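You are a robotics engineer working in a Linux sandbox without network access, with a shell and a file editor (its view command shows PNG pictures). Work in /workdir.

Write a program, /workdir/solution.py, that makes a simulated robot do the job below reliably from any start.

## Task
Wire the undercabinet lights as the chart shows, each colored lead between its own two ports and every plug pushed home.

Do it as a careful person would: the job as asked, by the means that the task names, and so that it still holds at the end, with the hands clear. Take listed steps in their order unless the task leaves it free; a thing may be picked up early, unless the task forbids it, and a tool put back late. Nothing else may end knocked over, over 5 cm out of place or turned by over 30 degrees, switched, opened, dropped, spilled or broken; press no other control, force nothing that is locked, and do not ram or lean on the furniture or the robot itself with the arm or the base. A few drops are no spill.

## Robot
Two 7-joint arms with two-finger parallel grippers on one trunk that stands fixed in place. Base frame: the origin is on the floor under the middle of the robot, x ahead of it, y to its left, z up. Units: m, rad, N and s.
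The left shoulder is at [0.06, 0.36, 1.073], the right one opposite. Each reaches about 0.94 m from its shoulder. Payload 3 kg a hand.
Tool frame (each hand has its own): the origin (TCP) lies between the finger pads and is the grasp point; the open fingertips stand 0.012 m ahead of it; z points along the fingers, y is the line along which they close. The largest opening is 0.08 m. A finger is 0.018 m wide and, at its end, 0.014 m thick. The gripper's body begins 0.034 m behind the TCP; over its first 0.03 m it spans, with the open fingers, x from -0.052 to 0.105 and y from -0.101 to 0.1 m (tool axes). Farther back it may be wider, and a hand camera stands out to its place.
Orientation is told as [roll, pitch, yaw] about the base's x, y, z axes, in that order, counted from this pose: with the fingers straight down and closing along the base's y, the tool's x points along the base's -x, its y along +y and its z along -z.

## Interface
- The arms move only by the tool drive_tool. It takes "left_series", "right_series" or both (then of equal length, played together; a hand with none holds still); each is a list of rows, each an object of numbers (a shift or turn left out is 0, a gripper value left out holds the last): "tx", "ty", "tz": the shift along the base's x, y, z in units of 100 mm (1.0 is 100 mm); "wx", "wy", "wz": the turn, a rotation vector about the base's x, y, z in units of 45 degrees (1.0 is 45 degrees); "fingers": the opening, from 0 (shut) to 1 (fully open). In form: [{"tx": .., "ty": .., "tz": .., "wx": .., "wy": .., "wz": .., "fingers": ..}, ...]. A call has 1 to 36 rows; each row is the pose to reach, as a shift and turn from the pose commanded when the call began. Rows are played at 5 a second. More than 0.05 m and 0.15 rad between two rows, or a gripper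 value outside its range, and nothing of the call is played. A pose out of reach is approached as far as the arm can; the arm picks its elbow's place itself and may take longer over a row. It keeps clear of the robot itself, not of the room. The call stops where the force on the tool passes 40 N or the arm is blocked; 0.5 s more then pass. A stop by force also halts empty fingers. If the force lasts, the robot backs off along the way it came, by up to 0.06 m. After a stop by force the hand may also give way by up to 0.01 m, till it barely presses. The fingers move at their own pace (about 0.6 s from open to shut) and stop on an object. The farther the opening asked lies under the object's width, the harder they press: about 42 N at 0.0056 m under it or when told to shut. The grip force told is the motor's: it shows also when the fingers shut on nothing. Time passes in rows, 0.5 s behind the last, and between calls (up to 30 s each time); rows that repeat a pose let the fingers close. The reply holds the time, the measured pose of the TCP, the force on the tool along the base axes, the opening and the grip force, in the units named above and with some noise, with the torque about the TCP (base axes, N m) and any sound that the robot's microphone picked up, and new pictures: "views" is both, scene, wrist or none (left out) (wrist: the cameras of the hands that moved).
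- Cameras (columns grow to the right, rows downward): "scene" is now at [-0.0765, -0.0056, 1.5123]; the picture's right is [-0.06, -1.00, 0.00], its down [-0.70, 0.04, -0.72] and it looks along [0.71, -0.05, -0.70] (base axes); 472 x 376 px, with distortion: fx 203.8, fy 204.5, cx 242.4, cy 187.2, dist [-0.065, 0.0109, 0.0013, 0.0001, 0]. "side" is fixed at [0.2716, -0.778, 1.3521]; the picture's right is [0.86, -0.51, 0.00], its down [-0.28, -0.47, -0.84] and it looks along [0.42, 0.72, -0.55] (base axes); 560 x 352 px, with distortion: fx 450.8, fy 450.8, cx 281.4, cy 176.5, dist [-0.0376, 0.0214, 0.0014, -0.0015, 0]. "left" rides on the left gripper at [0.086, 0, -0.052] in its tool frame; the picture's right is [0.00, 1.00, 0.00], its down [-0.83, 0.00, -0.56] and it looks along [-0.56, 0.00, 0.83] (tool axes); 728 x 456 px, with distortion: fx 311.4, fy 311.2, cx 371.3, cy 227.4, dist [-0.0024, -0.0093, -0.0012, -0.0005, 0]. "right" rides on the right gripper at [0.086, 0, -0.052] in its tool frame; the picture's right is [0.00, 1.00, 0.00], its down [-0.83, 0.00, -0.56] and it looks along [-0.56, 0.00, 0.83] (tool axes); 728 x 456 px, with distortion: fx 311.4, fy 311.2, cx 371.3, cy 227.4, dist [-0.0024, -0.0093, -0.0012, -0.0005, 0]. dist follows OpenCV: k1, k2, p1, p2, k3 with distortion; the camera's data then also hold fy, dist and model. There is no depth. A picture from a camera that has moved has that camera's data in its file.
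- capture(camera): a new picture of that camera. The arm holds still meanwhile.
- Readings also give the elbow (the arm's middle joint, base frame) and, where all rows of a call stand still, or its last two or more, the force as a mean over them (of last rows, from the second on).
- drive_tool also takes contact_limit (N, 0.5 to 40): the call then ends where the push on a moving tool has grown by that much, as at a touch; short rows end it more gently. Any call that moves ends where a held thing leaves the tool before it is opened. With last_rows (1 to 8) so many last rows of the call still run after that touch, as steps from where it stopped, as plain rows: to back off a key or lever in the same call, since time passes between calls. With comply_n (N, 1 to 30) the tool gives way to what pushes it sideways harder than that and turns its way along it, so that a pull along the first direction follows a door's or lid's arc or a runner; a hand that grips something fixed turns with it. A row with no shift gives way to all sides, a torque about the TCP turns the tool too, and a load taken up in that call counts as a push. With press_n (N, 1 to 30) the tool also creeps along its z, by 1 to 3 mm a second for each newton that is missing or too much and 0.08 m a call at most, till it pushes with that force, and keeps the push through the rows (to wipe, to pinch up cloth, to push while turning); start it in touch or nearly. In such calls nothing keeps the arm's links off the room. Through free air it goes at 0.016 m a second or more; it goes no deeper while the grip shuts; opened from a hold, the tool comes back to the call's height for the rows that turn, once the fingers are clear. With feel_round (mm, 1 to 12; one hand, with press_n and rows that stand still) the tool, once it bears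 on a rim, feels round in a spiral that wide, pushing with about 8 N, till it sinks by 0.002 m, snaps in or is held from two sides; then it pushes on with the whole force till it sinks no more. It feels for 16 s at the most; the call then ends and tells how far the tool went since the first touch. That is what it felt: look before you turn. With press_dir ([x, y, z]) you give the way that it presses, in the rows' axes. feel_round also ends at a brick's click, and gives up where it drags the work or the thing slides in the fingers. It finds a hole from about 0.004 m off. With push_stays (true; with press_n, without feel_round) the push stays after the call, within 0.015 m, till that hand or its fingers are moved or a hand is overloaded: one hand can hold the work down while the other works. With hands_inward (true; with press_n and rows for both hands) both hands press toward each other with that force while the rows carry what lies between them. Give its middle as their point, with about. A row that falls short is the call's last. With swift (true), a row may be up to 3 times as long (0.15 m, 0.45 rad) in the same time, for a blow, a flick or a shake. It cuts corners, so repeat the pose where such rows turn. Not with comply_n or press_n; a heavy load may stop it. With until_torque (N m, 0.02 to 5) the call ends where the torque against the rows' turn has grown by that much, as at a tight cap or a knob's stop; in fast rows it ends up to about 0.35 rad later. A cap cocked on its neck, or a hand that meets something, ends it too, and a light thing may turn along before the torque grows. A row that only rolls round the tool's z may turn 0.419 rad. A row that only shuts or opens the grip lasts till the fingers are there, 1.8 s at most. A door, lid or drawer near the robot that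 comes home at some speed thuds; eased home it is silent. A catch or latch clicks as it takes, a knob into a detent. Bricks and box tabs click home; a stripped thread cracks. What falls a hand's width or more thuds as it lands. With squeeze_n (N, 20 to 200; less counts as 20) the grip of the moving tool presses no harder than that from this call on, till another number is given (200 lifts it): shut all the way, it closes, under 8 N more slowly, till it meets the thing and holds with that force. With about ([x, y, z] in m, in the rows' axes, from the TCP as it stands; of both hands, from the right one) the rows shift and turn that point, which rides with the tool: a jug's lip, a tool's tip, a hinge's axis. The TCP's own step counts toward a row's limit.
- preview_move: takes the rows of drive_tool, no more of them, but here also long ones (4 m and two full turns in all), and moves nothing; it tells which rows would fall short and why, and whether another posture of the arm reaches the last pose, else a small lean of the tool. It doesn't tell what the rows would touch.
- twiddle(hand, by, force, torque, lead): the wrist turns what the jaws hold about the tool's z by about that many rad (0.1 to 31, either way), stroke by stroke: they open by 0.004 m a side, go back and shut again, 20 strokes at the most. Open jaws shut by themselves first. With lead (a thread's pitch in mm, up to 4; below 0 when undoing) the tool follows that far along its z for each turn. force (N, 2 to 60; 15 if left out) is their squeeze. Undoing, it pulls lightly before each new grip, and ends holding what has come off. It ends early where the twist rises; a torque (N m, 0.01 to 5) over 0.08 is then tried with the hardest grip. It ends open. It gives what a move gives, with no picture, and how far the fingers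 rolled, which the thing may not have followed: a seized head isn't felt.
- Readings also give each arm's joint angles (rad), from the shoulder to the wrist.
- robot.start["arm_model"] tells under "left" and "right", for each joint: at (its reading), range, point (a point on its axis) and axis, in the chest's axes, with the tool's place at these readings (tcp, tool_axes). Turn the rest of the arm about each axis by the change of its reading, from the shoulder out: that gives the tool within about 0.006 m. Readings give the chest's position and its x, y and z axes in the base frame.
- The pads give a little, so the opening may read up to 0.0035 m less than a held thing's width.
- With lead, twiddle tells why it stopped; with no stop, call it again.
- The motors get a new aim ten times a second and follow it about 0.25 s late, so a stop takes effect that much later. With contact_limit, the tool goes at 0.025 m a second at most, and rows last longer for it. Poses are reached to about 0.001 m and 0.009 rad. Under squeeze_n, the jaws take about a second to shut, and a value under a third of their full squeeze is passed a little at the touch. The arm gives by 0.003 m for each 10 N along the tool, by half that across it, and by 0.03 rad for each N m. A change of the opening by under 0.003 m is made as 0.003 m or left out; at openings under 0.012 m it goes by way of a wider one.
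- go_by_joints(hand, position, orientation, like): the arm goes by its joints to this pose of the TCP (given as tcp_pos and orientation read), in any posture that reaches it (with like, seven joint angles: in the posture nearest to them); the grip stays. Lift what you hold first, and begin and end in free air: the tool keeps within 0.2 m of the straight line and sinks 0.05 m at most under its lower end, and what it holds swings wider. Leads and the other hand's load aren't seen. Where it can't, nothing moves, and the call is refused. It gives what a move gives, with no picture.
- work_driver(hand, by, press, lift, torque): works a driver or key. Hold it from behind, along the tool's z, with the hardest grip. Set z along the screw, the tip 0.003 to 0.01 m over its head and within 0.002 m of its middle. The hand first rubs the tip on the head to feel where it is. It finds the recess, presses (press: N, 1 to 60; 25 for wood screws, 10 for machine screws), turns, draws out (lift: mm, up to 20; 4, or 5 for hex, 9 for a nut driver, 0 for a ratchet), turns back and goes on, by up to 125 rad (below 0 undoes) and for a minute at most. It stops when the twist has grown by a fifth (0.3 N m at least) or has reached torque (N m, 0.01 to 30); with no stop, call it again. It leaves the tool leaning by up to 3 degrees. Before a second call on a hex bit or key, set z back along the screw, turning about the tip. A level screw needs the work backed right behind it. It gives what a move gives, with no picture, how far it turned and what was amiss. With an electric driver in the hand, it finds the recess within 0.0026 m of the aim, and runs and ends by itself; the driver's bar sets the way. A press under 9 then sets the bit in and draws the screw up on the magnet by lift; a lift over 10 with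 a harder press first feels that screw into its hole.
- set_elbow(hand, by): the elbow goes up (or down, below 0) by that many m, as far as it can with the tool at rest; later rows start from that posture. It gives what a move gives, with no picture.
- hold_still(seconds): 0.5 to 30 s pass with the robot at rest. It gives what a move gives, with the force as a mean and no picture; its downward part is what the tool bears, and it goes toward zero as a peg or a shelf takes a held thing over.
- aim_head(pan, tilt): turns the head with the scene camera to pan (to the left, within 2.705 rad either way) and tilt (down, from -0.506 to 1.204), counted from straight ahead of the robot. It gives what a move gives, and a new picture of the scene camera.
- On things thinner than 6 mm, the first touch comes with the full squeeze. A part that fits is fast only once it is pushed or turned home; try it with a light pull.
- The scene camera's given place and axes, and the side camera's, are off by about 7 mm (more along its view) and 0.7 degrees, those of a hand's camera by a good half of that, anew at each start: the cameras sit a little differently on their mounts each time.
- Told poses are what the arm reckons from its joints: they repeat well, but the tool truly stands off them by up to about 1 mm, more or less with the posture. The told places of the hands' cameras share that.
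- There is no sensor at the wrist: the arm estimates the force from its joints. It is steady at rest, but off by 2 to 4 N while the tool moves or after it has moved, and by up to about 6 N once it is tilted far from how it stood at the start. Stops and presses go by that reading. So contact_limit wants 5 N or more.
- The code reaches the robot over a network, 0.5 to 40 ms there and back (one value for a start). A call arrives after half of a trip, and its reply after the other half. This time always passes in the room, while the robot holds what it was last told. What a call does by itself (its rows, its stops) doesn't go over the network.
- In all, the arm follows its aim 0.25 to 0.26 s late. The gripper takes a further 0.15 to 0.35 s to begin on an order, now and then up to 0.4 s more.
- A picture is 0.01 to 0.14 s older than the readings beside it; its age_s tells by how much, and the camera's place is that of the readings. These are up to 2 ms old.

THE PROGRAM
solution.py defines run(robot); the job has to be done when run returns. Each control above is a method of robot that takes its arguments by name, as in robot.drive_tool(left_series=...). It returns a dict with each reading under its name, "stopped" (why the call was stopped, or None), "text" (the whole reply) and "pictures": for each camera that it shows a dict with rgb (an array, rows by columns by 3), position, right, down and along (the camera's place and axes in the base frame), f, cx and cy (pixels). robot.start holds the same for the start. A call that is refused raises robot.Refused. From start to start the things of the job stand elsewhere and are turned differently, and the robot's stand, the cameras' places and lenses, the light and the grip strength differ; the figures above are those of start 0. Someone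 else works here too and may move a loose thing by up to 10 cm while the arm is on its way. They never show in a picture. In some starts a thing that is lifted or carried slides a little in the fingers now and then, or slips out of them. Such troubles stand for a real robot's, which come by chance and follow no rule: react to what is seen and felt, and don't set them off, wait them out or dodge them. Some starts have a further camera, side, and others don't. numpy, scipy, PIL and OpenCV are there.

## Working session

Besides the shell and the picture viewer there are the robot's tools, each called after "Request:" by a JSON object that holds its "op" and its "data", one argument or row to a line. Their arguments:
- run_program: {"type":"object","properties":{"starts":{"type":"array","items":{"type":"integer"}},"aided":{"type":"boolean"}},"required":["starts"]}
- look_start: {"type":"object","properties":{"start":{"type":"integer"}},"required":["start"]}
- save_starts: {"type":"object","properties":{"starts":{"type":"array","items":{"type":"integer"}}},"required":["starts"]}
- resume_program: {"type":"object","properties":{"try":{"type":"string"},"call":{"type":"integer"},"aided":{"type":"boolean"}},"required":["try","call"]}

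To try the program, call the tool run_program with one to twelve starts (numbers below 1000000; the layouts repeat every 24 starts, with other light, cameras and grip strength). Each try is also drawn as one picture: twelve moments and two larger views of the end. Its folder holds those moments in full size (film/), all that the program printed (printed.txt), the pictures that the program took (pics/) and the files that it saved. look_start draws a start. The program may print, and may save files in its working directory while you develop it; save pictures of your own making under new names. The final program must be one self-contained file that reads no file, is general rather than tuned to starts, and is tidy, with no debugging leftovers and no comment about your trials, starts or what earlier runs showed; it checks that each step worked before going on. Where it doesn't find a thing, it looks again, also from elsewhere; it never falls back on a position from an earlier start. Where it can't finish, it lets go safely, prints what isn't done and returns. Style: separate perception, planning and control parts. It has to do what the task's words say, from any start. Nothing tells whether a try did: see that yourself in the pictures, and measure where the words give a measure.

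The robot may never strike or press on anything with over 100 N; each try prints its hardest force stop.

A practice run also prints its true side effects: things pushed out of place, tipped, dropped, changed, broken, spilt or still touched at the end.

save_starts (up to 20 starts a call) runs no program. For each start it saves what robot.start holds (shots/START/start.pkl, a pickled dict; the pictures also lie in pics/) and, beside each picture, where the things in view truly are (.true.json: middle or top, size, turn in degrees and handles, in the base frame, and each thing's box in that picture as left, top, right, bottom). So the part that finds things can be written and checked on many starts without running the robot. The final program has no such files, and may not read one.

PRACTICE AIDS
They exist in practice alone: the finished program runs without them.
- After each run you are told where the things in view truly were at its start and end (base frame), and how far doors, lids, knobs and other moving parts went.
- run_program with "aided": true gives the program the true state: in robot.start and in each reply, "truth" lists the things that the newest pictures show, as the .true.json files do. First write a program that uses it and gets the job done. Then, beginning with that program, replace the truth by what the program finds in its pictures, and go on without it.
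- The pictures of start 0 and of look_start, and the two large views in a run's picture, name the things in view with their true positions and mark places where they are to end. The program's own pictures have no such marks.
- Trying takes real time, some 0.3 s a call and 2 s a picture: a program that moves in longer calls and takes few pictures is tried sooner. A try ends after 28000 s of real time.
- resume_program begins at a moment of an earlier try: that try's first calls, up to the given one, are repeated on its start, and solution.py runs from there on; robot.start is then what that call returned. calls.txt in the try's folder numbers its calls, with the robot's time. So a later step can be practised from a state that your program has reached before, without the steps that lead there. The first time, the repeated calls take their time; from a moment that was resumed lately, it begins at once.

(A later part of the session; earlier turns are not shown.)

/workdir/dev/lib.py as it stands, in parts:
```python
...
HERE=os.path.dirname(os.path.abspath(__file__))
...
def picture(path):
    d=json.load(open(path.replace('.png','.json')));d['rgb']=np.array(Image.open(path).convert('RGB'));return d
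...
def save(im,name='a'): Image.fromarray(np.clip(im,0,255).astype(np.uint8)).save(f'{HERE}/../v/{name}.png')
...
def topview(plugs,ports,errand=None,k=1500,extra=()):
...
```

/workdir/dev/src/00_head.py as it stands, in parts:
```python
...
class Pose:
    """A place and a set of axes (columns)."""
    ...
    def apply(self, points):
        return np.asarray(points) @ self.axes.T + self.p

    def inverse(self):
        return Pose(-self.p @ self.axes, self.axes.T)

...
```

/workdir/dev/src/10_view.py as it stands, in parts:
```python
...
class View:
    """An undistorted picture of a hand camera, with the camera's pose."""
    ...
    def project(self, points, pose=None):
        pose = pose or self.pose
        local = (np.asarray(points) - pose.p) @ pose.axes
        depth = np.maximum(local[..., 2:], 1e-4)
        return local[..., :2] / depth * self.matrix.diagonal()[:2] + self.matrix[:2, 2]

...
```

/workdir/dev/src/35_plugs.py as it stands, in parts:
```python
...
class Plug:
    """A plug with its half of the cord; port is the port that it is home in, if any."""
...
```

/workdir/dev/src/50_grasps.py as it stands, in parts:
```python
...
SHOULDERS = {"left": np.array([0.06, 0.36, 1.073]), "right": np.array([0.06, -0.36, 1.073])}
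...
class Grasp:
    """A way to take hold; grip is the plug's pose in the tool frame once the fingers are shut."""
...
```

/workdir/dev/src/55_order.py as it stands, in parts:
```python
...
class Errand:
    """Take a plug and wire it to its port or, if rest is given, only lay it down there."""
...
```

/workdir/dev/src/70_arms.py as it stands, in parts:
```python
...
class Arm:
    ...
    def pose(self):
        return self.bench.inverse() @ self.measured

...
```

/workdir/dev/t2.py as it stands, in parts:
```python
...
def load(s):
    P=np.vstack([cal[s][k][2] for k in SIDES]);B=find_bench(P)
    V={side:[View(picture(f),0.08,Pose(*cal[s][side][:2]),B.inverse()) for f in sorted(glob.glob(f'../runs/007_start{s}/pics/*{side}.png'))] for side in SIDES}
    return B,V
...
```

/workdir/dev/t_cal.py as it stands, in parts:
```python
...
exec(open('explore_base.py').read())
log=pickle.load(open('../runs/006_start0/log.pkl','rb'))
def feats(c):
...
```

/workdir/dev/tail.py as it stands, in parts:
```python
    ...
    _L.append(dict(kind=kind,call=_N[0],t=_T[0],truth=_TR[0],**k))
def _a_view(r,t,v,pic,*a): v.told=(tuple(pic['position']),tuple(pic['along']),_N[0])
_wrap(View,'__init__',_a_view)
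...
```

```bash
cd /workdir && cat runs/008_start13/log.txt | cut -c1-200; for s in 1 4 12; do echo == $s; grep -v '^  #' runs/008_start$s/log.txt | grep -v '^SURVEY' | cut -c1-190 | sed 's/confirm cpu//' | grep -v calibrated; done
```

```text
  #1 drive_tool t 2.2 [('l', 8), ('r', 8)] {'views': 'wrist'}  
  #2 drive_tool t 4.4 [('l', 8), ('r', 8)] {'views': 'wrist'}  
  #3 drive_tool t 6.7 [('l', 8), ('r', 8)] {'views': 'wrist'}  
calibrated 1.4353 ('left', [-0.1, -1.1, 9.3], '[800.7, -73.1, 741.8] h-0 r-0', np.float64(-0.06)) ('right', [-1.3, -1.7, -2.6], '[800.8, -70.6, 736.6] h-0 r-0', np.float64(-0.06))
  #4 drive_tool t 10.3 [('r', 8), ('l', 8)] {'views': 'wrist'}  
  #5 drive_tool t 12.3 [('l', 6), ('r', 6)] {'views': 'wrist'}  
!! calibrate Trouble the row of devices was not found
!! find_ports Trouble the row of devices was not found
END 12.3
== 1
!! calibrate Trouble the row of devices was not found
ports [0.329, 0.2595, 0.1945, 0.149, 0.104, 0.0255, -0.0505, -0.0955, -0.1405, -0.1855, -0.2605, -0.351] 0.0345 ryrykbkbgwwg
  0.1 black->6 right WIRE cost 0.17 plug [-64.9, -51.1, 6.7] h-5 r-0 open 27 tilt 12 tw 0 grip [-1.7, -0.0, 8.6]
 PUSH ok [-14.7, -51.0, 34.6] h0 r-0
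  0.2 white->9 right WIRE cost 0.17 plug [-96.6, -124.6, 6.9] h1 r-0 open 27 tilt 12 tw 0 grip [-1.7, -0.0, 8.4]
 PUSH ok [-15.3, -186.5, 36.6] h1 r-4
  0.1 green->11 right WIRE cost 0.18 plug [-86.5, -312.1, 7.0] h-6 r-0 open 27 tilt 12 tw 0 grip [-1.7, -0.0, 8.4]
 PUSH ok [-13.4, -352.6, 35.2] h0 r-1
  0.1 green->8 right WIRE cost 0.18 plug [-76.8, -261.4, 7.0] h23 r-0 open 27 tilt 12 tw 0 grip [-1.7, -0.0, 8.4]
 PUSH ok [-14.7, -140.9, 34.1] h0 r-0
  0.1 red->2 left WIRE cost 0.22 plug [-73.8, 176.8, 7.0] h2 r0 open 27 tilt 12 tw 0 grip [-1.8, -0.0, 8.4]
 PUSH ok [-16.0, 195.2, 36.2] h-2 r-4
  0.1 yellow->1 left WIRE cost 0.28 plug [-60.8, 325.2, 6.9] h-30 r-0 open 30 tilt 12 tw 10 grip [-1.7, 0.0, 8.4]
 PUSH ok [-15.9, 259.8, 35.9] h-1 r-3
  0.1 blue->5 right WIRE cost 0.29 plug [-44.5, 105.7, 6.9] h4 r0 open 27 tilt 18 tw 0 grip [-4.2, -0.0, 10.3]
 PUSH ok [-14.7, 24.6, 34.7] h0 r-1
  0.3 black->4 right SHIFT [-65.0, 93.8, 7.7] h-0 r0 cost 3.01 plug [-45.1, 3.8, 6.7] h12 r0 open 18 tilt 23 tw 0 grip [-25.6, -0.0, 20.8]
  0.3 red->0 left SHIFT [-80.0, 203.6, 8.0] h0 r-0 cost 4.53 plug [-73.7, 233.6, 7.0] h8 r-0 open 21 tilt 17 tw 10 grip [-95.6, -36.9, 39.9]
  0.1 red->0 left WIRE cost 3.97 plug [-80.9, 230.8, 7.0] h19 r-0 open 30 tilt 12 tw 10 grip [-3.9, 0.0, 12.9]
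 PUSH ok [-16.5, 329.4, 34.2] h-0 r-1
  0.3 yellow->3 left SHIFT [-80.0, 244.8, 8.0] h0 r0 cost 3.08 plug [-53.7, 259.8, 7.0] h28 r0 open 18 tilt 12 tw 0 grip [-37.8, -1.8, 16.1]
  0.1 yellow->3 left WIRE cost 1.48 plug [-73.9, 236.6, 7.0] h-7 r-0 open 24 tilt 24 tw 10 grip [-3.6, -0.0, 11.3]
 PUSH FAILED [-20.8, 149.1, 36.2] h-0 r-0
  0.3 white->10 right SHIFT [-65.0, -225.0, 8.0] h-0 r-0 cost 3.25 plug [-50.8, -195.0, 7.0] h17 r-0 open 21 tilt 19 tw 10 grip [-26.7, -0.0, 18.5]
  0.1 white->10 right WIRE cost 0.18 plug [-60.6, -231.8, 7.0] h-4 r-0 open 27 tilt 12 tw 0 grip [-1.8, -0.0, 8.4]
 PUSH ok [-13.7, -261.4, 35.1] h0 r-1
  0.1 yellow->3 left WIRE cost 2.07 plug [-73.1, 248.3, 6.1] h5 r-6 open 35 tilt 24 tw 32 grip [-4.0, 0.0, 10.9]
 PUSH FAILED [-20.7, 150.4, 33.6] h-2 r-2
  0.3 yellow->3 left SHIFT [-80.0, 236.2, 8.0] h0 r0 cost 3.61 plug [-84.1, 236.2, 7.0] h-80 r0 open 18 tilt 0 tw 0 grip [-26.3, -51.6, 23.9]
END 393.4
== 4
ports [0.283, 0.213, 0.1475, 0.1025, 0.0575, -0.02, -0.0955, -0.14, -0.185, -0.23, -0.3055, -0.396] 0.035 ryrykbkbgwwg
  0.1 white->9 right WIRE cost 0.16 plug [-62.9, -236.1, 7.0] h-15 r0 open 27 tilt 12 tw 0 grip [-1.8, 0.0, 8.4]
 PUSH ok [-12.8, -230.8, 34.9] h-0 r-0
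  0.1 black->6 right WIRE cost 0.17 plug [-49.8, -47.0, 6.9] h-6 r-0 open 27 tilt 12 tw 0 grip [-1.7, 0.0, 8.4]
 PUSH ok [-13.8, -95.6, 34.5] h-0 r-0
  0.1 blue->7 right WIRE cost 0.17 plug [-144.8, -15.9, 7.0] h3 r-0 open 27 tilt 12 tw 0 grip [-1.8, -0.0, 8.3]
 PUSH ok [-14.4, -140.4, 34.9] h-0 r-1
  0.1 green->11 right WIRE cost 0.23 plug [-75.2, -389.3, 6.9] h-34 r-0 open 27 tilt 12 tw 0 grip [-4.7, 0.0, 9.0]
 PUSH FAILED [-19.4, -397.2, 38.0] h0 r-7
  0.1 yellow->1 left WIRE cost 0.16 plug [-102.6, 284.6, 7.0] h-6 r-0 open 27 tilt 12 tw 0 grip [-1.8, 0.0, 8.4]
 PUSH ok [-15.1, 213.9, 34.8] h-0 r-0
  0.1 red->2 left WIRE cost 0.27 plug [-54.7, 125.1, 6.9] h29 r0 open 30 tilt 12 tw -10 grip [-1.7, -0.0, 8.5]
 PUSH ok [-13.3, 148.8, 34.9] h0 r-0
  0.1 green->8 right WIRE cost 0.28 plug [-43.3, -349.7, 6.9] h-4 r-0 open 27 tilt 18 tw 0 grip [-4.2, -0.0, 10.3]
 PUSH ok [-13.1, -185.5, 34.5] h-0 r-1
  0.1 white->10 right WIRE cost 0.16 plug [-82.4, -296.4, 7.0] h-29 r-0 open 27 tilt 12 tw 0 grip [-1.7, -0.0, 8.4]
 PUSH ok [-14.0, -306.0, 34.8] h-0 r-0
  0.1 blue->5 right WIRE cost 0.35 plug [-137.9, 30.7, 7.0] h72 r0 open 27 tilt 18 tw 0 grip [-4.2, 0.0, 10.2]
 PUSH ok [-14.5, -19.9, 34.9] h-0 r-0
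  0.1 green->11 right WIRE cost 0.60 plug [-74.3, -368.9, 6.9] h-53 r-0 open 34 tilt 12 tw 20 grip [-1.7, 0.0, 8.4]
 PUSH ok [-14.4, -397.0, 35.0] h-0 r-0
  0.1 red->0 left WIRE cost 2.89 plug [-84.9, 174.6, 7.0] h22 r-0 open 30 tilt 12 tw 10 grip [-3.9, -0.0, 12.9]
 PUSH FAILED [-19.2, 284.1, 36.7] h0 r-3
  0.3 yellow->3 left SHIFT [-80.0, 202.4, 8.0] h-0 r-0 cost 3.14 plug [-50.1, 217.4, 7.0] h34 r-0 open 18 tilt 19 tw 0 grip [-35.9, -3.5, 21.7]
  0.1 yellow->3 left WIRE cost 2.98 plug [-68.5, 195.7, 7.0] h-6 r-0 open 35 tilt 24 tw 32 grip [-6.3, 0.0, 12.5]
 PUSH ok [-14.4, 103.6, 34.4] h0 r-1
  0.3 black->4 right SHIFT [-65.0, 49.0, 7.9] h0 r-0 cost 4.52 plug [-43.0, 4.0, 6.9] h12 r-0 open 18 tilt 9 tw 0 grip [-87.9, -21.3, 26.8]
!! take Setback the fingers do not hold the plug
  0.3 black->4 right SHIFT [-65.0, 48.7, 7.9] h0 r-0 cost 4.59 plug [-43.7, 3.7, 6.9] h12 r-0 open 12 tilt 9 tw 0 grip [-87.4, -22.3, 26.6]
!! take Setback the fingers do not hold the plug
  0.1 black->4 left WIRE cost 6.40 plug [-42.4, 4.2, 6.9] h15 r-0 open 30 tilt 18 tw -10 grip [-4.2, -0.0, 10.3]
!! take Setback something kept the fingers from coming down
END 347.3
== 12
!! calibrate Trouble the row of devices was not found
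ports [0.3335, 0.2635, 0.1985, 0.1535, 0.1085, 0.03, -0.045, -0.09, -0.1345, -0.1795, -0.255, -0.346] 0.0348 ryrykbkbgwwg
  0.1 black->6 right WIRE cost 0.16 plug [-58.3, -108.5, 6.9] h14 r-0 open 27 tilt 12 tw 0 grip [-1.7, -0.0, 8.4]
 PUSH ok [-14.3, -44.1, 34.8] h-0 r-0
  0.1 green->8 right WIRE cost 0.16 plug [-124.5, -276.8, 7.0] h-24 r-0 open 27 tilt 12 tw 0 grip [-1.7, -0.0, 8.4]
 PUSH ok [-14.3, -134.0, 34.7] h-0 r0
  0.1 blue->7 right WIRE cost 0.16 plug [-95.5, 57.8, 7.0] h-40 r-0 open 27 tilt 12 tw 0 grip [-1.8, -0.0, 8.4]
 PUSH ok [-14.3, -89.2, 35.0] h0 r-0
  0.1 yellow->1 left WIRE cost 0.17 plug [-138.6, 328.2, 7.0] h31 r0 open 27 tilt 12 tw 0 grip [-1.7, -0.0, 8.4]
 PUSH ok [-14.6, 262.8, 34.7] h-0 r-0
  0.1 green->11 right WIRE cost 0.26 plug [-101.4, -253.9, 7.0] h-63 r-0 open 30 tilt 12 tw 10 grip [-1.8, 0.0, 8.4]
 PUSH ok [-15.0, -345.4, 34.9] h-0 r-0
  0.1 blue->5 right WIRE cost 2.59 plug [-22.2, 92.4, 8.2] h25 r-5 open 34 tilt 24 tw -20 grip [-3.0, -0.0, 13.6]
 PUSH ok [-12.6, 31.4, 35.0] h0 r-1
  0.1 red->0 left WIRE cost 1.72 plug [-94.7, 188.5, 7.0] h61 r-0 open 21 tilt 24 tw 0 grip [-3.6, 0.0, 11.3]
 PUSH ok [-14.4, 332.9, 34.7] h-0 r0
  0.4 red->2 left SHIFT [-65.0, 159.5, 8.2] h0 r-0 cost 3.45 plug [-112.6, 39.5, 7.2] h-81 r-0 open 18 tilt 12 tw 0 grip [-37.9, -2.9, 15.8]
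  0.1 red->2 left WIRE cost 0.35 plug [-68.0, 145.6, 7.0] h-35 r-0 open 27 tilt 18 tw 0 grip [-4.2, 0.0, 10.2]
 PUSH ok [-15.3, 197.7, 35.0] h0 r-1
  0.3 yellow->3 left SHIFT [-65.0, 240.6, 8.0] h-0 r0 cost 3.71 plug [-62.6, 285.6, 7.0] h54 r0 open 24 tilt 19 tw -20 grip [-44.4, -9.2, 24.7]
  0.1 yellow->3 right WIRE cost 2.24 plug [-62.9, 232.6, 7.0] h-5 r-0 open 21 tilt 24 tw 0 grip [-6.3, -0.0, 12.5]
 PUSH ok [-14.8, 154.6, 34.9] h-0 r-0
  0.3 black->4 right SHIFT [-65.0, -8.9, 7.9] h0 r-0 cost 3.08 plug [-52.5, -38.9, 6.9] h-20 r-0 open 18 tilt 19 tw 0 grip [-35.5, 5.8, 21.7]
  0.1 black->4 right WIRE cost 0.57 plug [-63.9, -11.7, 7.0] h-3 r-0 open 30 tilt 24 tw -10 grip [-3.6, -0.0, 11.2]
 PUSH ok [-14.5, 109.5, 34.8] h0 r0
  0.3 white->9 right SHIFT [-80.0, -197.2, 8.0] h0 r0 cost 3.87 plug [-32.6, -182.2, 7.0] h-41 r0 open 18 tilt 12 tw 0 grip [-85.2, 3.4, 29.9]
  0.1 white->10 right WIRE cost 6.83 plug [-96.0, -131.9, 7.1] h66 r-0 open 24 tilt 18 tw -10 grip [-1.4, -0.0, 9.2]
 PUSH FAILED [-28.7, -252.9, 28.4] h-3 r-2
  0.1 white->10 right WIRE cost 0.28 plug [-124.4, -94.9, 10.4] h36 r-17 open 27 tilt 18 tw 0 grip [-4.8, 0.0, 5.2]
 PUSH FAILED [-20.2, -255.1, 33.8] h1 r-0
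END 394.7
```

```bash
cd /workdir && sed -n 1,42p runs/008_start1/log.txt | cut -c1-230
```

```text
  #1 drive_tool t 2.3 [('l', 8), ('r', 8)] {'views': 'wrist'}  
  #2 drive_tool t 4.5 [('l', 8), ('r', 8)] {'views': 'wrist'}  
  #3 drive_tool t 6.6 [('l', 8), ('r', 8)] {'views': 'wrist'}  
!! calibrate Trouble the row of devices was not found
  #4 drive_tool t 11.4 [('l', 14), ('r', 14)] {'views': 'wrist'}  
  #5 drive_tool t 13.6 [('l', 8), ('r', 8)] {'views': 'wrist'}  
  #6 drive_tool t 15.7 [('l', 8), ('r', 8)] {'views': 'wrist'}  
calibrated 2.7843 ('left', [-1.4, 2.1, -5.1], '[801.7, -107.0, 739.9] h0 r0', np.float64(0.31)) ('right', [-2.3, -0.5, 3.5], '[799.5, -105.6, 739.4] h-0 r-0', np.float64(-0.32))
  #7 drive_tool t 20.4 [('r', 8), ('l', 8)] {'views': 'wrist'}  
  #8 drive_tool t 23.2 [('l', 6), ('r', 6)] {'views': 'wrist'}  
calibrated 4.0471 ('left', [-0.9, 1.7, -4.8], '[801.6, -104.7, 740.0] h0 r0', np.float64(0.21)) ('right', [-2.3, 0.4, 3.5], '[800.1, -103.2, 740.7] h-0 r-0', np.float64(-0.44))
ports [0.329, 0.2595, 0.1945, 0.149, 0.104, 0.0255, -0.0505, -0.0955, -0.1405, -0.1855, -0.2605, -0.351] 0.0345 ryrykbkbgwwg
  #9 drive_tool t 29.9 [('l', 6), ('r', 6)] {'views': 'wrist'}  
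  #10 drive_tool t 31.3 [('l', 4), ('r', 4)] {'views': 'wrist'}  
SURVEY 1 cpu 1.4 views 4 plugs 12 filled [] black->6 right WIRE cost 0.17 plug [-64.8, -50.8, 6.7] h-4 r0 open 27 tilt 12 tw 0 grip [-1.7, 0.0, 8.6]
  #11 drive_tool t 34.9 [('l', 8), ('r', 8)]   
  #12 capture t 34.9 [] {'camera': 'right'}  
 confirm cpu 0.1 black->6 right WIRE cost 0.17 plug [-64.9, -51.1, 6.7] h-5 r-0 open 27 tilt 12 tw 0 grip [-1.7, -0.0, 8.6]
  #13 drive_tool t 36.0 [('r', 1)]  ([0.724, -0.1531, 0.7892], [-1.0, 0.0, 0.0], 0.0272)  
  #14 drive_tool t 37.9 [('r', 7)] {'contact_limit': 10.0} ([0.7312, -0.1531, 0.7551], [-1.0, -0.0, -0.0], 0.0272)  
  #15 drive_tool t 39.0 [('r', 1)]  ([0.7311, -0.153, 0.7551], [-1.0, -0.0, -0.0], 0.0133)  
  #16 drive_tool t 40.6 [('r', 5)] {'views': 'wrist'} ([0.7438, -0.1532, 0.783], [0.0, 0.0, 1.0], 0.0133)  
  #17 drive_tool t 43.1 [('r', 8)] {'contact_limit': 12.0} ([0.7754, -0.1542, 0.7833], [0.0, -0.0, 0.0], 0.0133) stopped in row 8 (right hand): the force on the tool changed by as much as was asked; the commanded pose now lies on 
  #18 drive_tool t 44.7 [('r', 4)] {'contact_limit': 33.0} ([0.7813, -0.1541, 0.783], [-4.0, -2.0, 2.0], 0.0133) stopped in row 4 (right hand): the force on the tool changed by as much as was asked; the commanded pose now lies on 
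 PUSH ok [-14.7, -51.0, 34.6] h0 r-0
  #19 drive_tool t 45.8 [('r', 2)]  ([0.7821, -0.153, 0.7828], [-0.0, 0.0, 0.0], 0.0233)  
  #20 drive_tool t 46.9 [('r', 3)]  ([0.768, -0.1533, 0.8483], [0.0, -0.0, 1.0], 0.0233)  
  #21 drive_tool t 49.6 [('l', 10), ('r', 10)] {'views': 'wrist'}  
  #22 drive_tool t 51.1 [('l', 4), ('r', 4)] {'views': 'wrist'}  
SURVEY 7 cpu 1.4 views 4 plugs 12 filled [6] white->9 right WIRE cost 0.17 plug [-96.4, -124.5, 6.9] h1 r-0 open 27 tilt 12 tw 0 grip [-1.7, -0.0, 8.4]
  #23 drive_tool t 55.1 [('l', 7), ('r', 7)]   
  #24 capture t 55.1 [] {'camera': 'right'}  
 confirm cpu 0.2 white->9 right WIRE cost 0.17 plug [-96.6, -124.6, 6.9] h1 r-0 open 27 tilt 12 tw 0 grip [-1.7, -0.0, 8.4]
  #25 drive_tool t 56.0 [('r', 1)]  ([0.6925, -0.2268, 0.7901], [-0.0, 0.0, 2.0], 0.0265)  
  #26 drive_tool t 58.9 [('r', 8)] {'contact_limit': 10.0} ([0.6992, -0.2258, 0.7553], [1.0, 1.0, 1.0], 0.0265)  
  #27 drive_tool t 60.0 [('r', 1)]  ([0.6992, -0.2257, 0.7552], [0.0, 1.0, 1.0], 0.0133)  
  #28 drive_tool t 61.9 [('r', 7)] {'views': 'wrist'} ([0.7438, -0.2871, 0.7822], [-1.0, -0.0, 1.0], 0.0133)  
  #29 drive_tool t 64.0 [('r', 7)] {'contact_limit': 12.0} ([0.774, -0.2889, 0.783], [3.0, -1.0, 0.0], 0.0133) stopped in row 7 (right hand): the force on the tool changed by as much as was asked; the commanded pose now lies on th
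  #30 drive_tool t 73.4 [('r', 2)] {'press_n': 28.0, 'feel_round': 7.0, 'press_dir': [0.9999705898288376, -0.007669385722894521, -0.0]} ([0.7806, -0.2897, 0.7851], [-3.0, -1.0, 0.0], 0.0133) stopped in row 2 (right hand): it sank 
 PUSH ok [-15.3, -186.5, 36.6] h1 r-4
  #31 drive_tool t 74.8 [('r', 2)]  ([0.7807, -0.2895, 0.7846], [-0.0, -0.0, 0.0], 0.0233)  
  #32 drive_tool t 75.9 [('r', 3)]  ([0.7717, -0.2904, 0.8495], [0.0, -0.0, 0.0], 0.0233)  
```

```bash
cd /workdir && cat > dev/pushes.py <<'E'
import sys,re
for d in sys.argv[1:]:
    print('==',d);cur=[]
    for l in open(d+'/log.txt'):
        if 'confirm' in l: cur=[l.split()[3]+' '+l.split()[4][0]]
        m=re.search(r"\{'contact_limit': (1[1-9]|[23]\d)\.0\} \(\[(.*?)\], \[(.*?)\]",l) or re.search(r"\{'(press_n)'.*?\} \(\[(.*?)\], \[(.*?)\]",l)
        if m:
            cur.append('%s x=%s F=%s%s%s'%(m[1],m[2].split(',')[0],m[3].replace('.0','').replace(' ',''),' STOP' if 'stopped' in l else '',' SNAP' if re.search('heard.*snap',l) else '')+(' {'+l[l.index('hand):')+6:][:int(sys.argv[0] and 150)].strip()+'}' if m[1]=='press_n' and 'hand):' in l else ''))
        if 'PUSH' in l: print(' | '.join(cur),'=>',l.strip()[5:])
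E
python3 dev/pushes.py runs/008_start{1,4,12}; grep -m1 "contact_limit': 33" runs/008_start1/log.txt | cut -c100-900;  grep "press_n" runs/008_start4/log.txt | head -1| cut -c180-1200
```

```text
== runs/008_start1
black->6 r | 12 x=0.7754 F=0,-0,0 STOP | 33 x=0.7813 F=-4,-2,2 STOP SNAP => ok [-14.7, -51.0, 34.6] h0 r-0
white->9 r | 12 x=0.774 F=3,-1,0 STOP | press_n x=0.7806 F=-3,-1,0 STOP SNAP {it sank and bears again, or is held from two sides; the commanded pose is now the measured one ['heard: snap']} => ok [-15.3, -186.5, 36.6] h1 r-4
green->11 r | 12 x=0.7705 F=1,0,2 STOP | press_n x=0.7808 F=-4,0,3 STOP SNAP {it sank and bears again, or is held from two sides; the commanded pose is now the measured one ['heard: snap']} => ok [-13.4, -352.6, 35.2] h0 r-1
green->8 r | 12 x=0.776 F=-2,-2,3 STOP | 33 x=0.7808 F=-5,-2,3 STOP SNAP => ok [-14.7, -140.9, 34.1] h0 r-0
red->2 l | 12 x=0.7718 F=0,1,3 STOP | press_n x=0.7807 F=-6,2,4 STOP SNAP {it sank and bears again, or is held from two sides; the commanded pose is now the measured one ['heard: snap']} => ok [-16.0, 195.2, 36.2] h-2 r-4
yellow->1 l | 12 x=0.7753 F=-10,0,3 | press_n x=0.7809 F=-3,0,3 STOP SNAP {it sank and bears again, or is held from two sides; the commanded pose is now the measured one ['heard: snap']} => ok [-15.9, 259.8, 35.9] h-1 r-3
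blue->5 r | 12 x=0.7735 F=-10,-3,3 | 33 x=0.7788 F=-35,-8,8 SNAP => ok [-14.7, 24.6, 34.7] h0 r-1
red->0 l | 12 x=0.7728 F=0,-2,-0 STOP | 33 x=0.777 F=-6,-1,2 STOP SNAP => ok [-16.5, 329.4, 34.2] h-0 r-1
yellow->3 l | 12 x=0.7707 F=2,-1,-0 STOP | press_n x=0.7718 F=-8,-1,-2 => FAILED [-20.8, 149.1, 36.2] h-0 r-0
white->10 r | 12 x=0.7739 F=1,-2,2 STOP | 33 x=0.7808 F=-30,-3,11 SNAP => ok [-13.7, -261.4, 35.1] h0 r-1
yellow->3 l | 12 x=0.7711 F=1,1,0 STOP | press_n x=0.7724 F=1,-0,0 STOP {it sank and bears again, or is held from two sides; the commanded pose is now the measured one} => FAILED [-20.7, 150.4, 33.6] h-2 r-2
== runs/008_start4
white->9 r | 12 x=0.7778 F=-4,-2,2 | 33 x=0.7837 F=-27,-4,6 SNAP => ok [-12.8, -230.8, 34.9] h-0 r-0
black->6 r | 12 x=0.7754 F=4,1,-1 STOP | 33 x=0.7816 F=0,-0,-0 STOP SNAP => ok [-13.8, -95.6, 34.5] h-0 r-0
blue->7 r | 12 x=0.7772 F=-6,-3,0 | 33 x=0.7818 F=-30,-5,8 SNAP => ok [-14.4, -140.4, 34.9] h-0 r-1
green->11 r | 12 x=0.7703 F=0,-1,1 STOP | press_n x=0.7765 F=0,-0,1 STOP {it sank and bears again, or is held from two sides; the commanded pose is now the measured one} => FAILED [-19.4, -397.2, 38.0] h0 r-7
yellow->1 l | 12 x=0.7758 F=-2,0,-2 STOP | 33 x=0.781 F=-8,1,3 STOP SNAP => ok [-15.1, 213.9, 34.8] h-0 r-0
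red->2 l | 12 x=0.7776 F=-11,4,1 | 33 x=0.7836 F=-35,11,7 SNAP => ok [-13.3, 148.8, 34.9] h0 r-0
green->8 r | 12 x=0.7745 F=-4,-1,2 | 33 x=0.7799 F=-25,-5,9 SNAP => ok [-13.1, -185.5, 34.5] h-0 r-1
white->10 r | 12 x=0.7792 F=0,1,1 STOP | 33 x=0.7842 F=-6,0,3 STOP SNAP => ok [-14.0, -306.0, 34.8] h-0 r-0
blue->5 r | 12 x=0.7703 F=-9,-2,3 | 33 x=0.7762 F=-27,-8,6 SNAP => ok [-14.5, -19.9, 34.9] h-0 r-0
green->11 r | 12 x=0.7767 F=6,-2,0 STOP | 33 x=0.7828 F=-24,-3,7 SNAP => ok [-14.4, -397.0, 35.0] h-0 r-0
red->0 l | 12 x=0.7713 F=-2,1,-1 STOP | press_n x=0.7744 F=-7,2,-5 => FAILED [-19.2, 284.1, 36.7] h0 r-3
yellow->3 l | 12 x=0.7701 F=-1,0,-2 STOP | 33 x=0.7753 F=-31,7,4 SNAP => ok [-14.4, 103.6, 34.4] h0 r-1
== runs/008_start12
black->6 r | 12 x=0.7765 F=1,2,-2 STOP | 33 x=0.7813 F=-7,1,1 STOP SNAP => ok [-14.3, -44.1, 34.8] h-0 r-0
green->8 r | 12 x=0.7756 F=-1,1,-1 STOP | 33 x=0.7812 F=-4,0,1 STOP SNAP => ok [-14.3, -134.0, 34.7] h-0 r0
blue->7 r | 12 x=0.7775 F=1,0,-1 STOP | 33 x=0.7824 F=-29,2,6 SNAP => ok [-14.3, -89.2, 35.0] h0 r-0
yellow->1 l | 12 x=0.7766 F=-1,3,-2 STOP | 33 x=0.7819 F=-6,4,1 STOP SNAP => ok [-14.6, 262.8, 34.7] h-0 r-0
green->11 r | 12 x=0.7755 F=-8,0,1 | 33 x=0.7801 F=-30,5,7 SNAP => ok [-15.0, -345.4, 34.9] h-0 r-0
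blue->5 r | 12 x=0.772 F=-3,2,2 | 33 x=0.7779 F=-21,-2,6 SNAP => ok [-12.6, 31.4, 35.0] h0 r-1
red->0 l | 12 x=0.7734 F=-0,-0,-2 STOP | 33 x=0.7788 F=-5,1,2 STOP SNAP => ok [-14.4, 332.9, 34.7] h-0 r0
red->2 l | 12 x=0.7729 F=-9,4,3 | 33 x=0.7782 F=-33,10,8 SNAP => ok [-15.3, 197.7, 35.0] h0 r-1
yellow->3 r | 12 x=0.767 F=1,1,1 STOP | 33 x=0.7723 F=-28,-5,7 SNAP => ok [-14.8, 154.6, 34.9] h-0 r-0
black->4 r | 12 x=0.7721 F=-7,1,2 | 33 x=0.7766 F=-29,-4,6 SNAP => ok [-14.5, 109.5, 34.8] h0 r0
white->10 r | 12 x=0.7644 F=1,0,1 STOP | press_n x=0.767 F=-1,2,-1 STOP {it sank and bears again, or is held from two sides; the commanded pose is now the measured one} => FAILED [-28.7, -252.9, 28.4] h-3 r-2
white->10 r | 12 x=0.7706 F=2,1,-2 STOP | press_n x=0.7716 F=-8,11,5 => FAILED [-20.2, -255.1, 33.8] h1 r-0
2.0], 0.0133) stopped in row 4 (right hand): the force on the tool changed by as much as was asked; the commanded pose now lies on the row's line, as far along as the tool got ['heard: snap']
, 0.0131) stopped in row 2 (right hand): it sank and bears again, or is held from two sides; the commanded pose is now the measured one 
```

```bash
cd /workdir && cat >> dev/lib.py <<'E'
class Run:
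    def __init__(s,name):
        s.dir=f'{HERE}/../runs/{name}';s.L=pickle.load(open(s.dir+'/log.pkl','rb'));s.files={}
        for f in sorted(glob.glob(s.dir+'/pics/*.json')):
            if 'true' in f: continue
            d=json.load(open(f));s.files.setdefault((tuple(d['position']),tuple(d['along'])),[]).append(f[:-5]+'.png')
        s.order={}
        for e in s.L:
            if e['kind']=='setup': s.ports=e['ports'];s.chart=e['chart'];s.bench={k:Pose(*a[2:]) for k,a in e['arms'].items()};s.sh={k:b.inverse().apply(SHOULDERS[k]) for k,b in s.bench.items()}
            for v in e.get('views',[])+([e['view']] if 'view' in e else []): s.order.setdefault(v['told'][:2],set()).add(v['told'][2])
    def view(s,v):
        fs=s.files[v['told'][:2]];calls=sorted(s.order[v['told'][:2]]);f=fs[len(fs)-len(calls)+calls.index(v['told'][2])]
        r=View(picture(f),v['opening'],Pose(*v['mount']));r.pose=Pose(v['p'],v['axes']);r.file=f;return r
    def plug(s,p): return Plug(p[0],Pose(p[1],p[2]),p[3],p[4])
    def errand(s,e):
        return Errand(s.plug(e['plug']),e['port'],Grasp(e['side'],Pose(*e['tool']),e['opening'],e['width'],Pose(*e['grip']),e['cost']),e['cost'],e['rest'] and Pose(*e['rest']))
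    def of(s,kind): return [(i,e) for i,e in enumerate(s.L) if e['kind']==kind]
E
cat > dev/seq.py <<'E'
from lib import *
# seq.py run first last : per errand: survey view near the errand, top view, hover, line-up
R=Run(sys.argv[1]);S=R.of('survey');rows=[]
for n in map(int,sys.argv[2:]):
    i,e=S[n];j=S[n+1][0] if n+1<len(S) else len(R.L);rest={x['kind']:x for x in R.L[i+1:j]}
    E=R.errand(rest['confirm']['errand'] if 'confirm' in rest else e['errand']) if e['errand'] else None
    c=E.plug.pose.p[1] if E else 0
    top=topview([R.plug(p) for p in e['plugs']],R.ports,E,1100)[:330];x0=int(np.clip((0.5-c)*1100-240,0,620));top=top[:,x0:x0+480].copy()
    cv2.putText(top,str(n),(5,320),0,0.8,(255,255,255),2)
    V=[R.view(v) for v in e['views'][:2]];v=min(V,key=lambda v:abs(v.pose.p[1]-c))
    u=int(np.clip(v.project([-0.08,c,0])[0]-240,0,248))
    t=[top,v.rgb[:330,u:u+480][::-1,::-1]]
    for k,sl in (('hover',np.s_[40:370,130:610]),('line',np.s_[120:450,210:530])):
        t.append(R.view(rest[k]['view']).rgb[sl][::-1,::-1] if k in rest else np.zeros((456,728,3),np.uint8)[sl])
    rows.append(np.hstack(t))
save(np.vstack(rows))
E
cd dev && python3 seq.py 008_start1 7 8 9 10 11 14
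```

```text
(no output)
```

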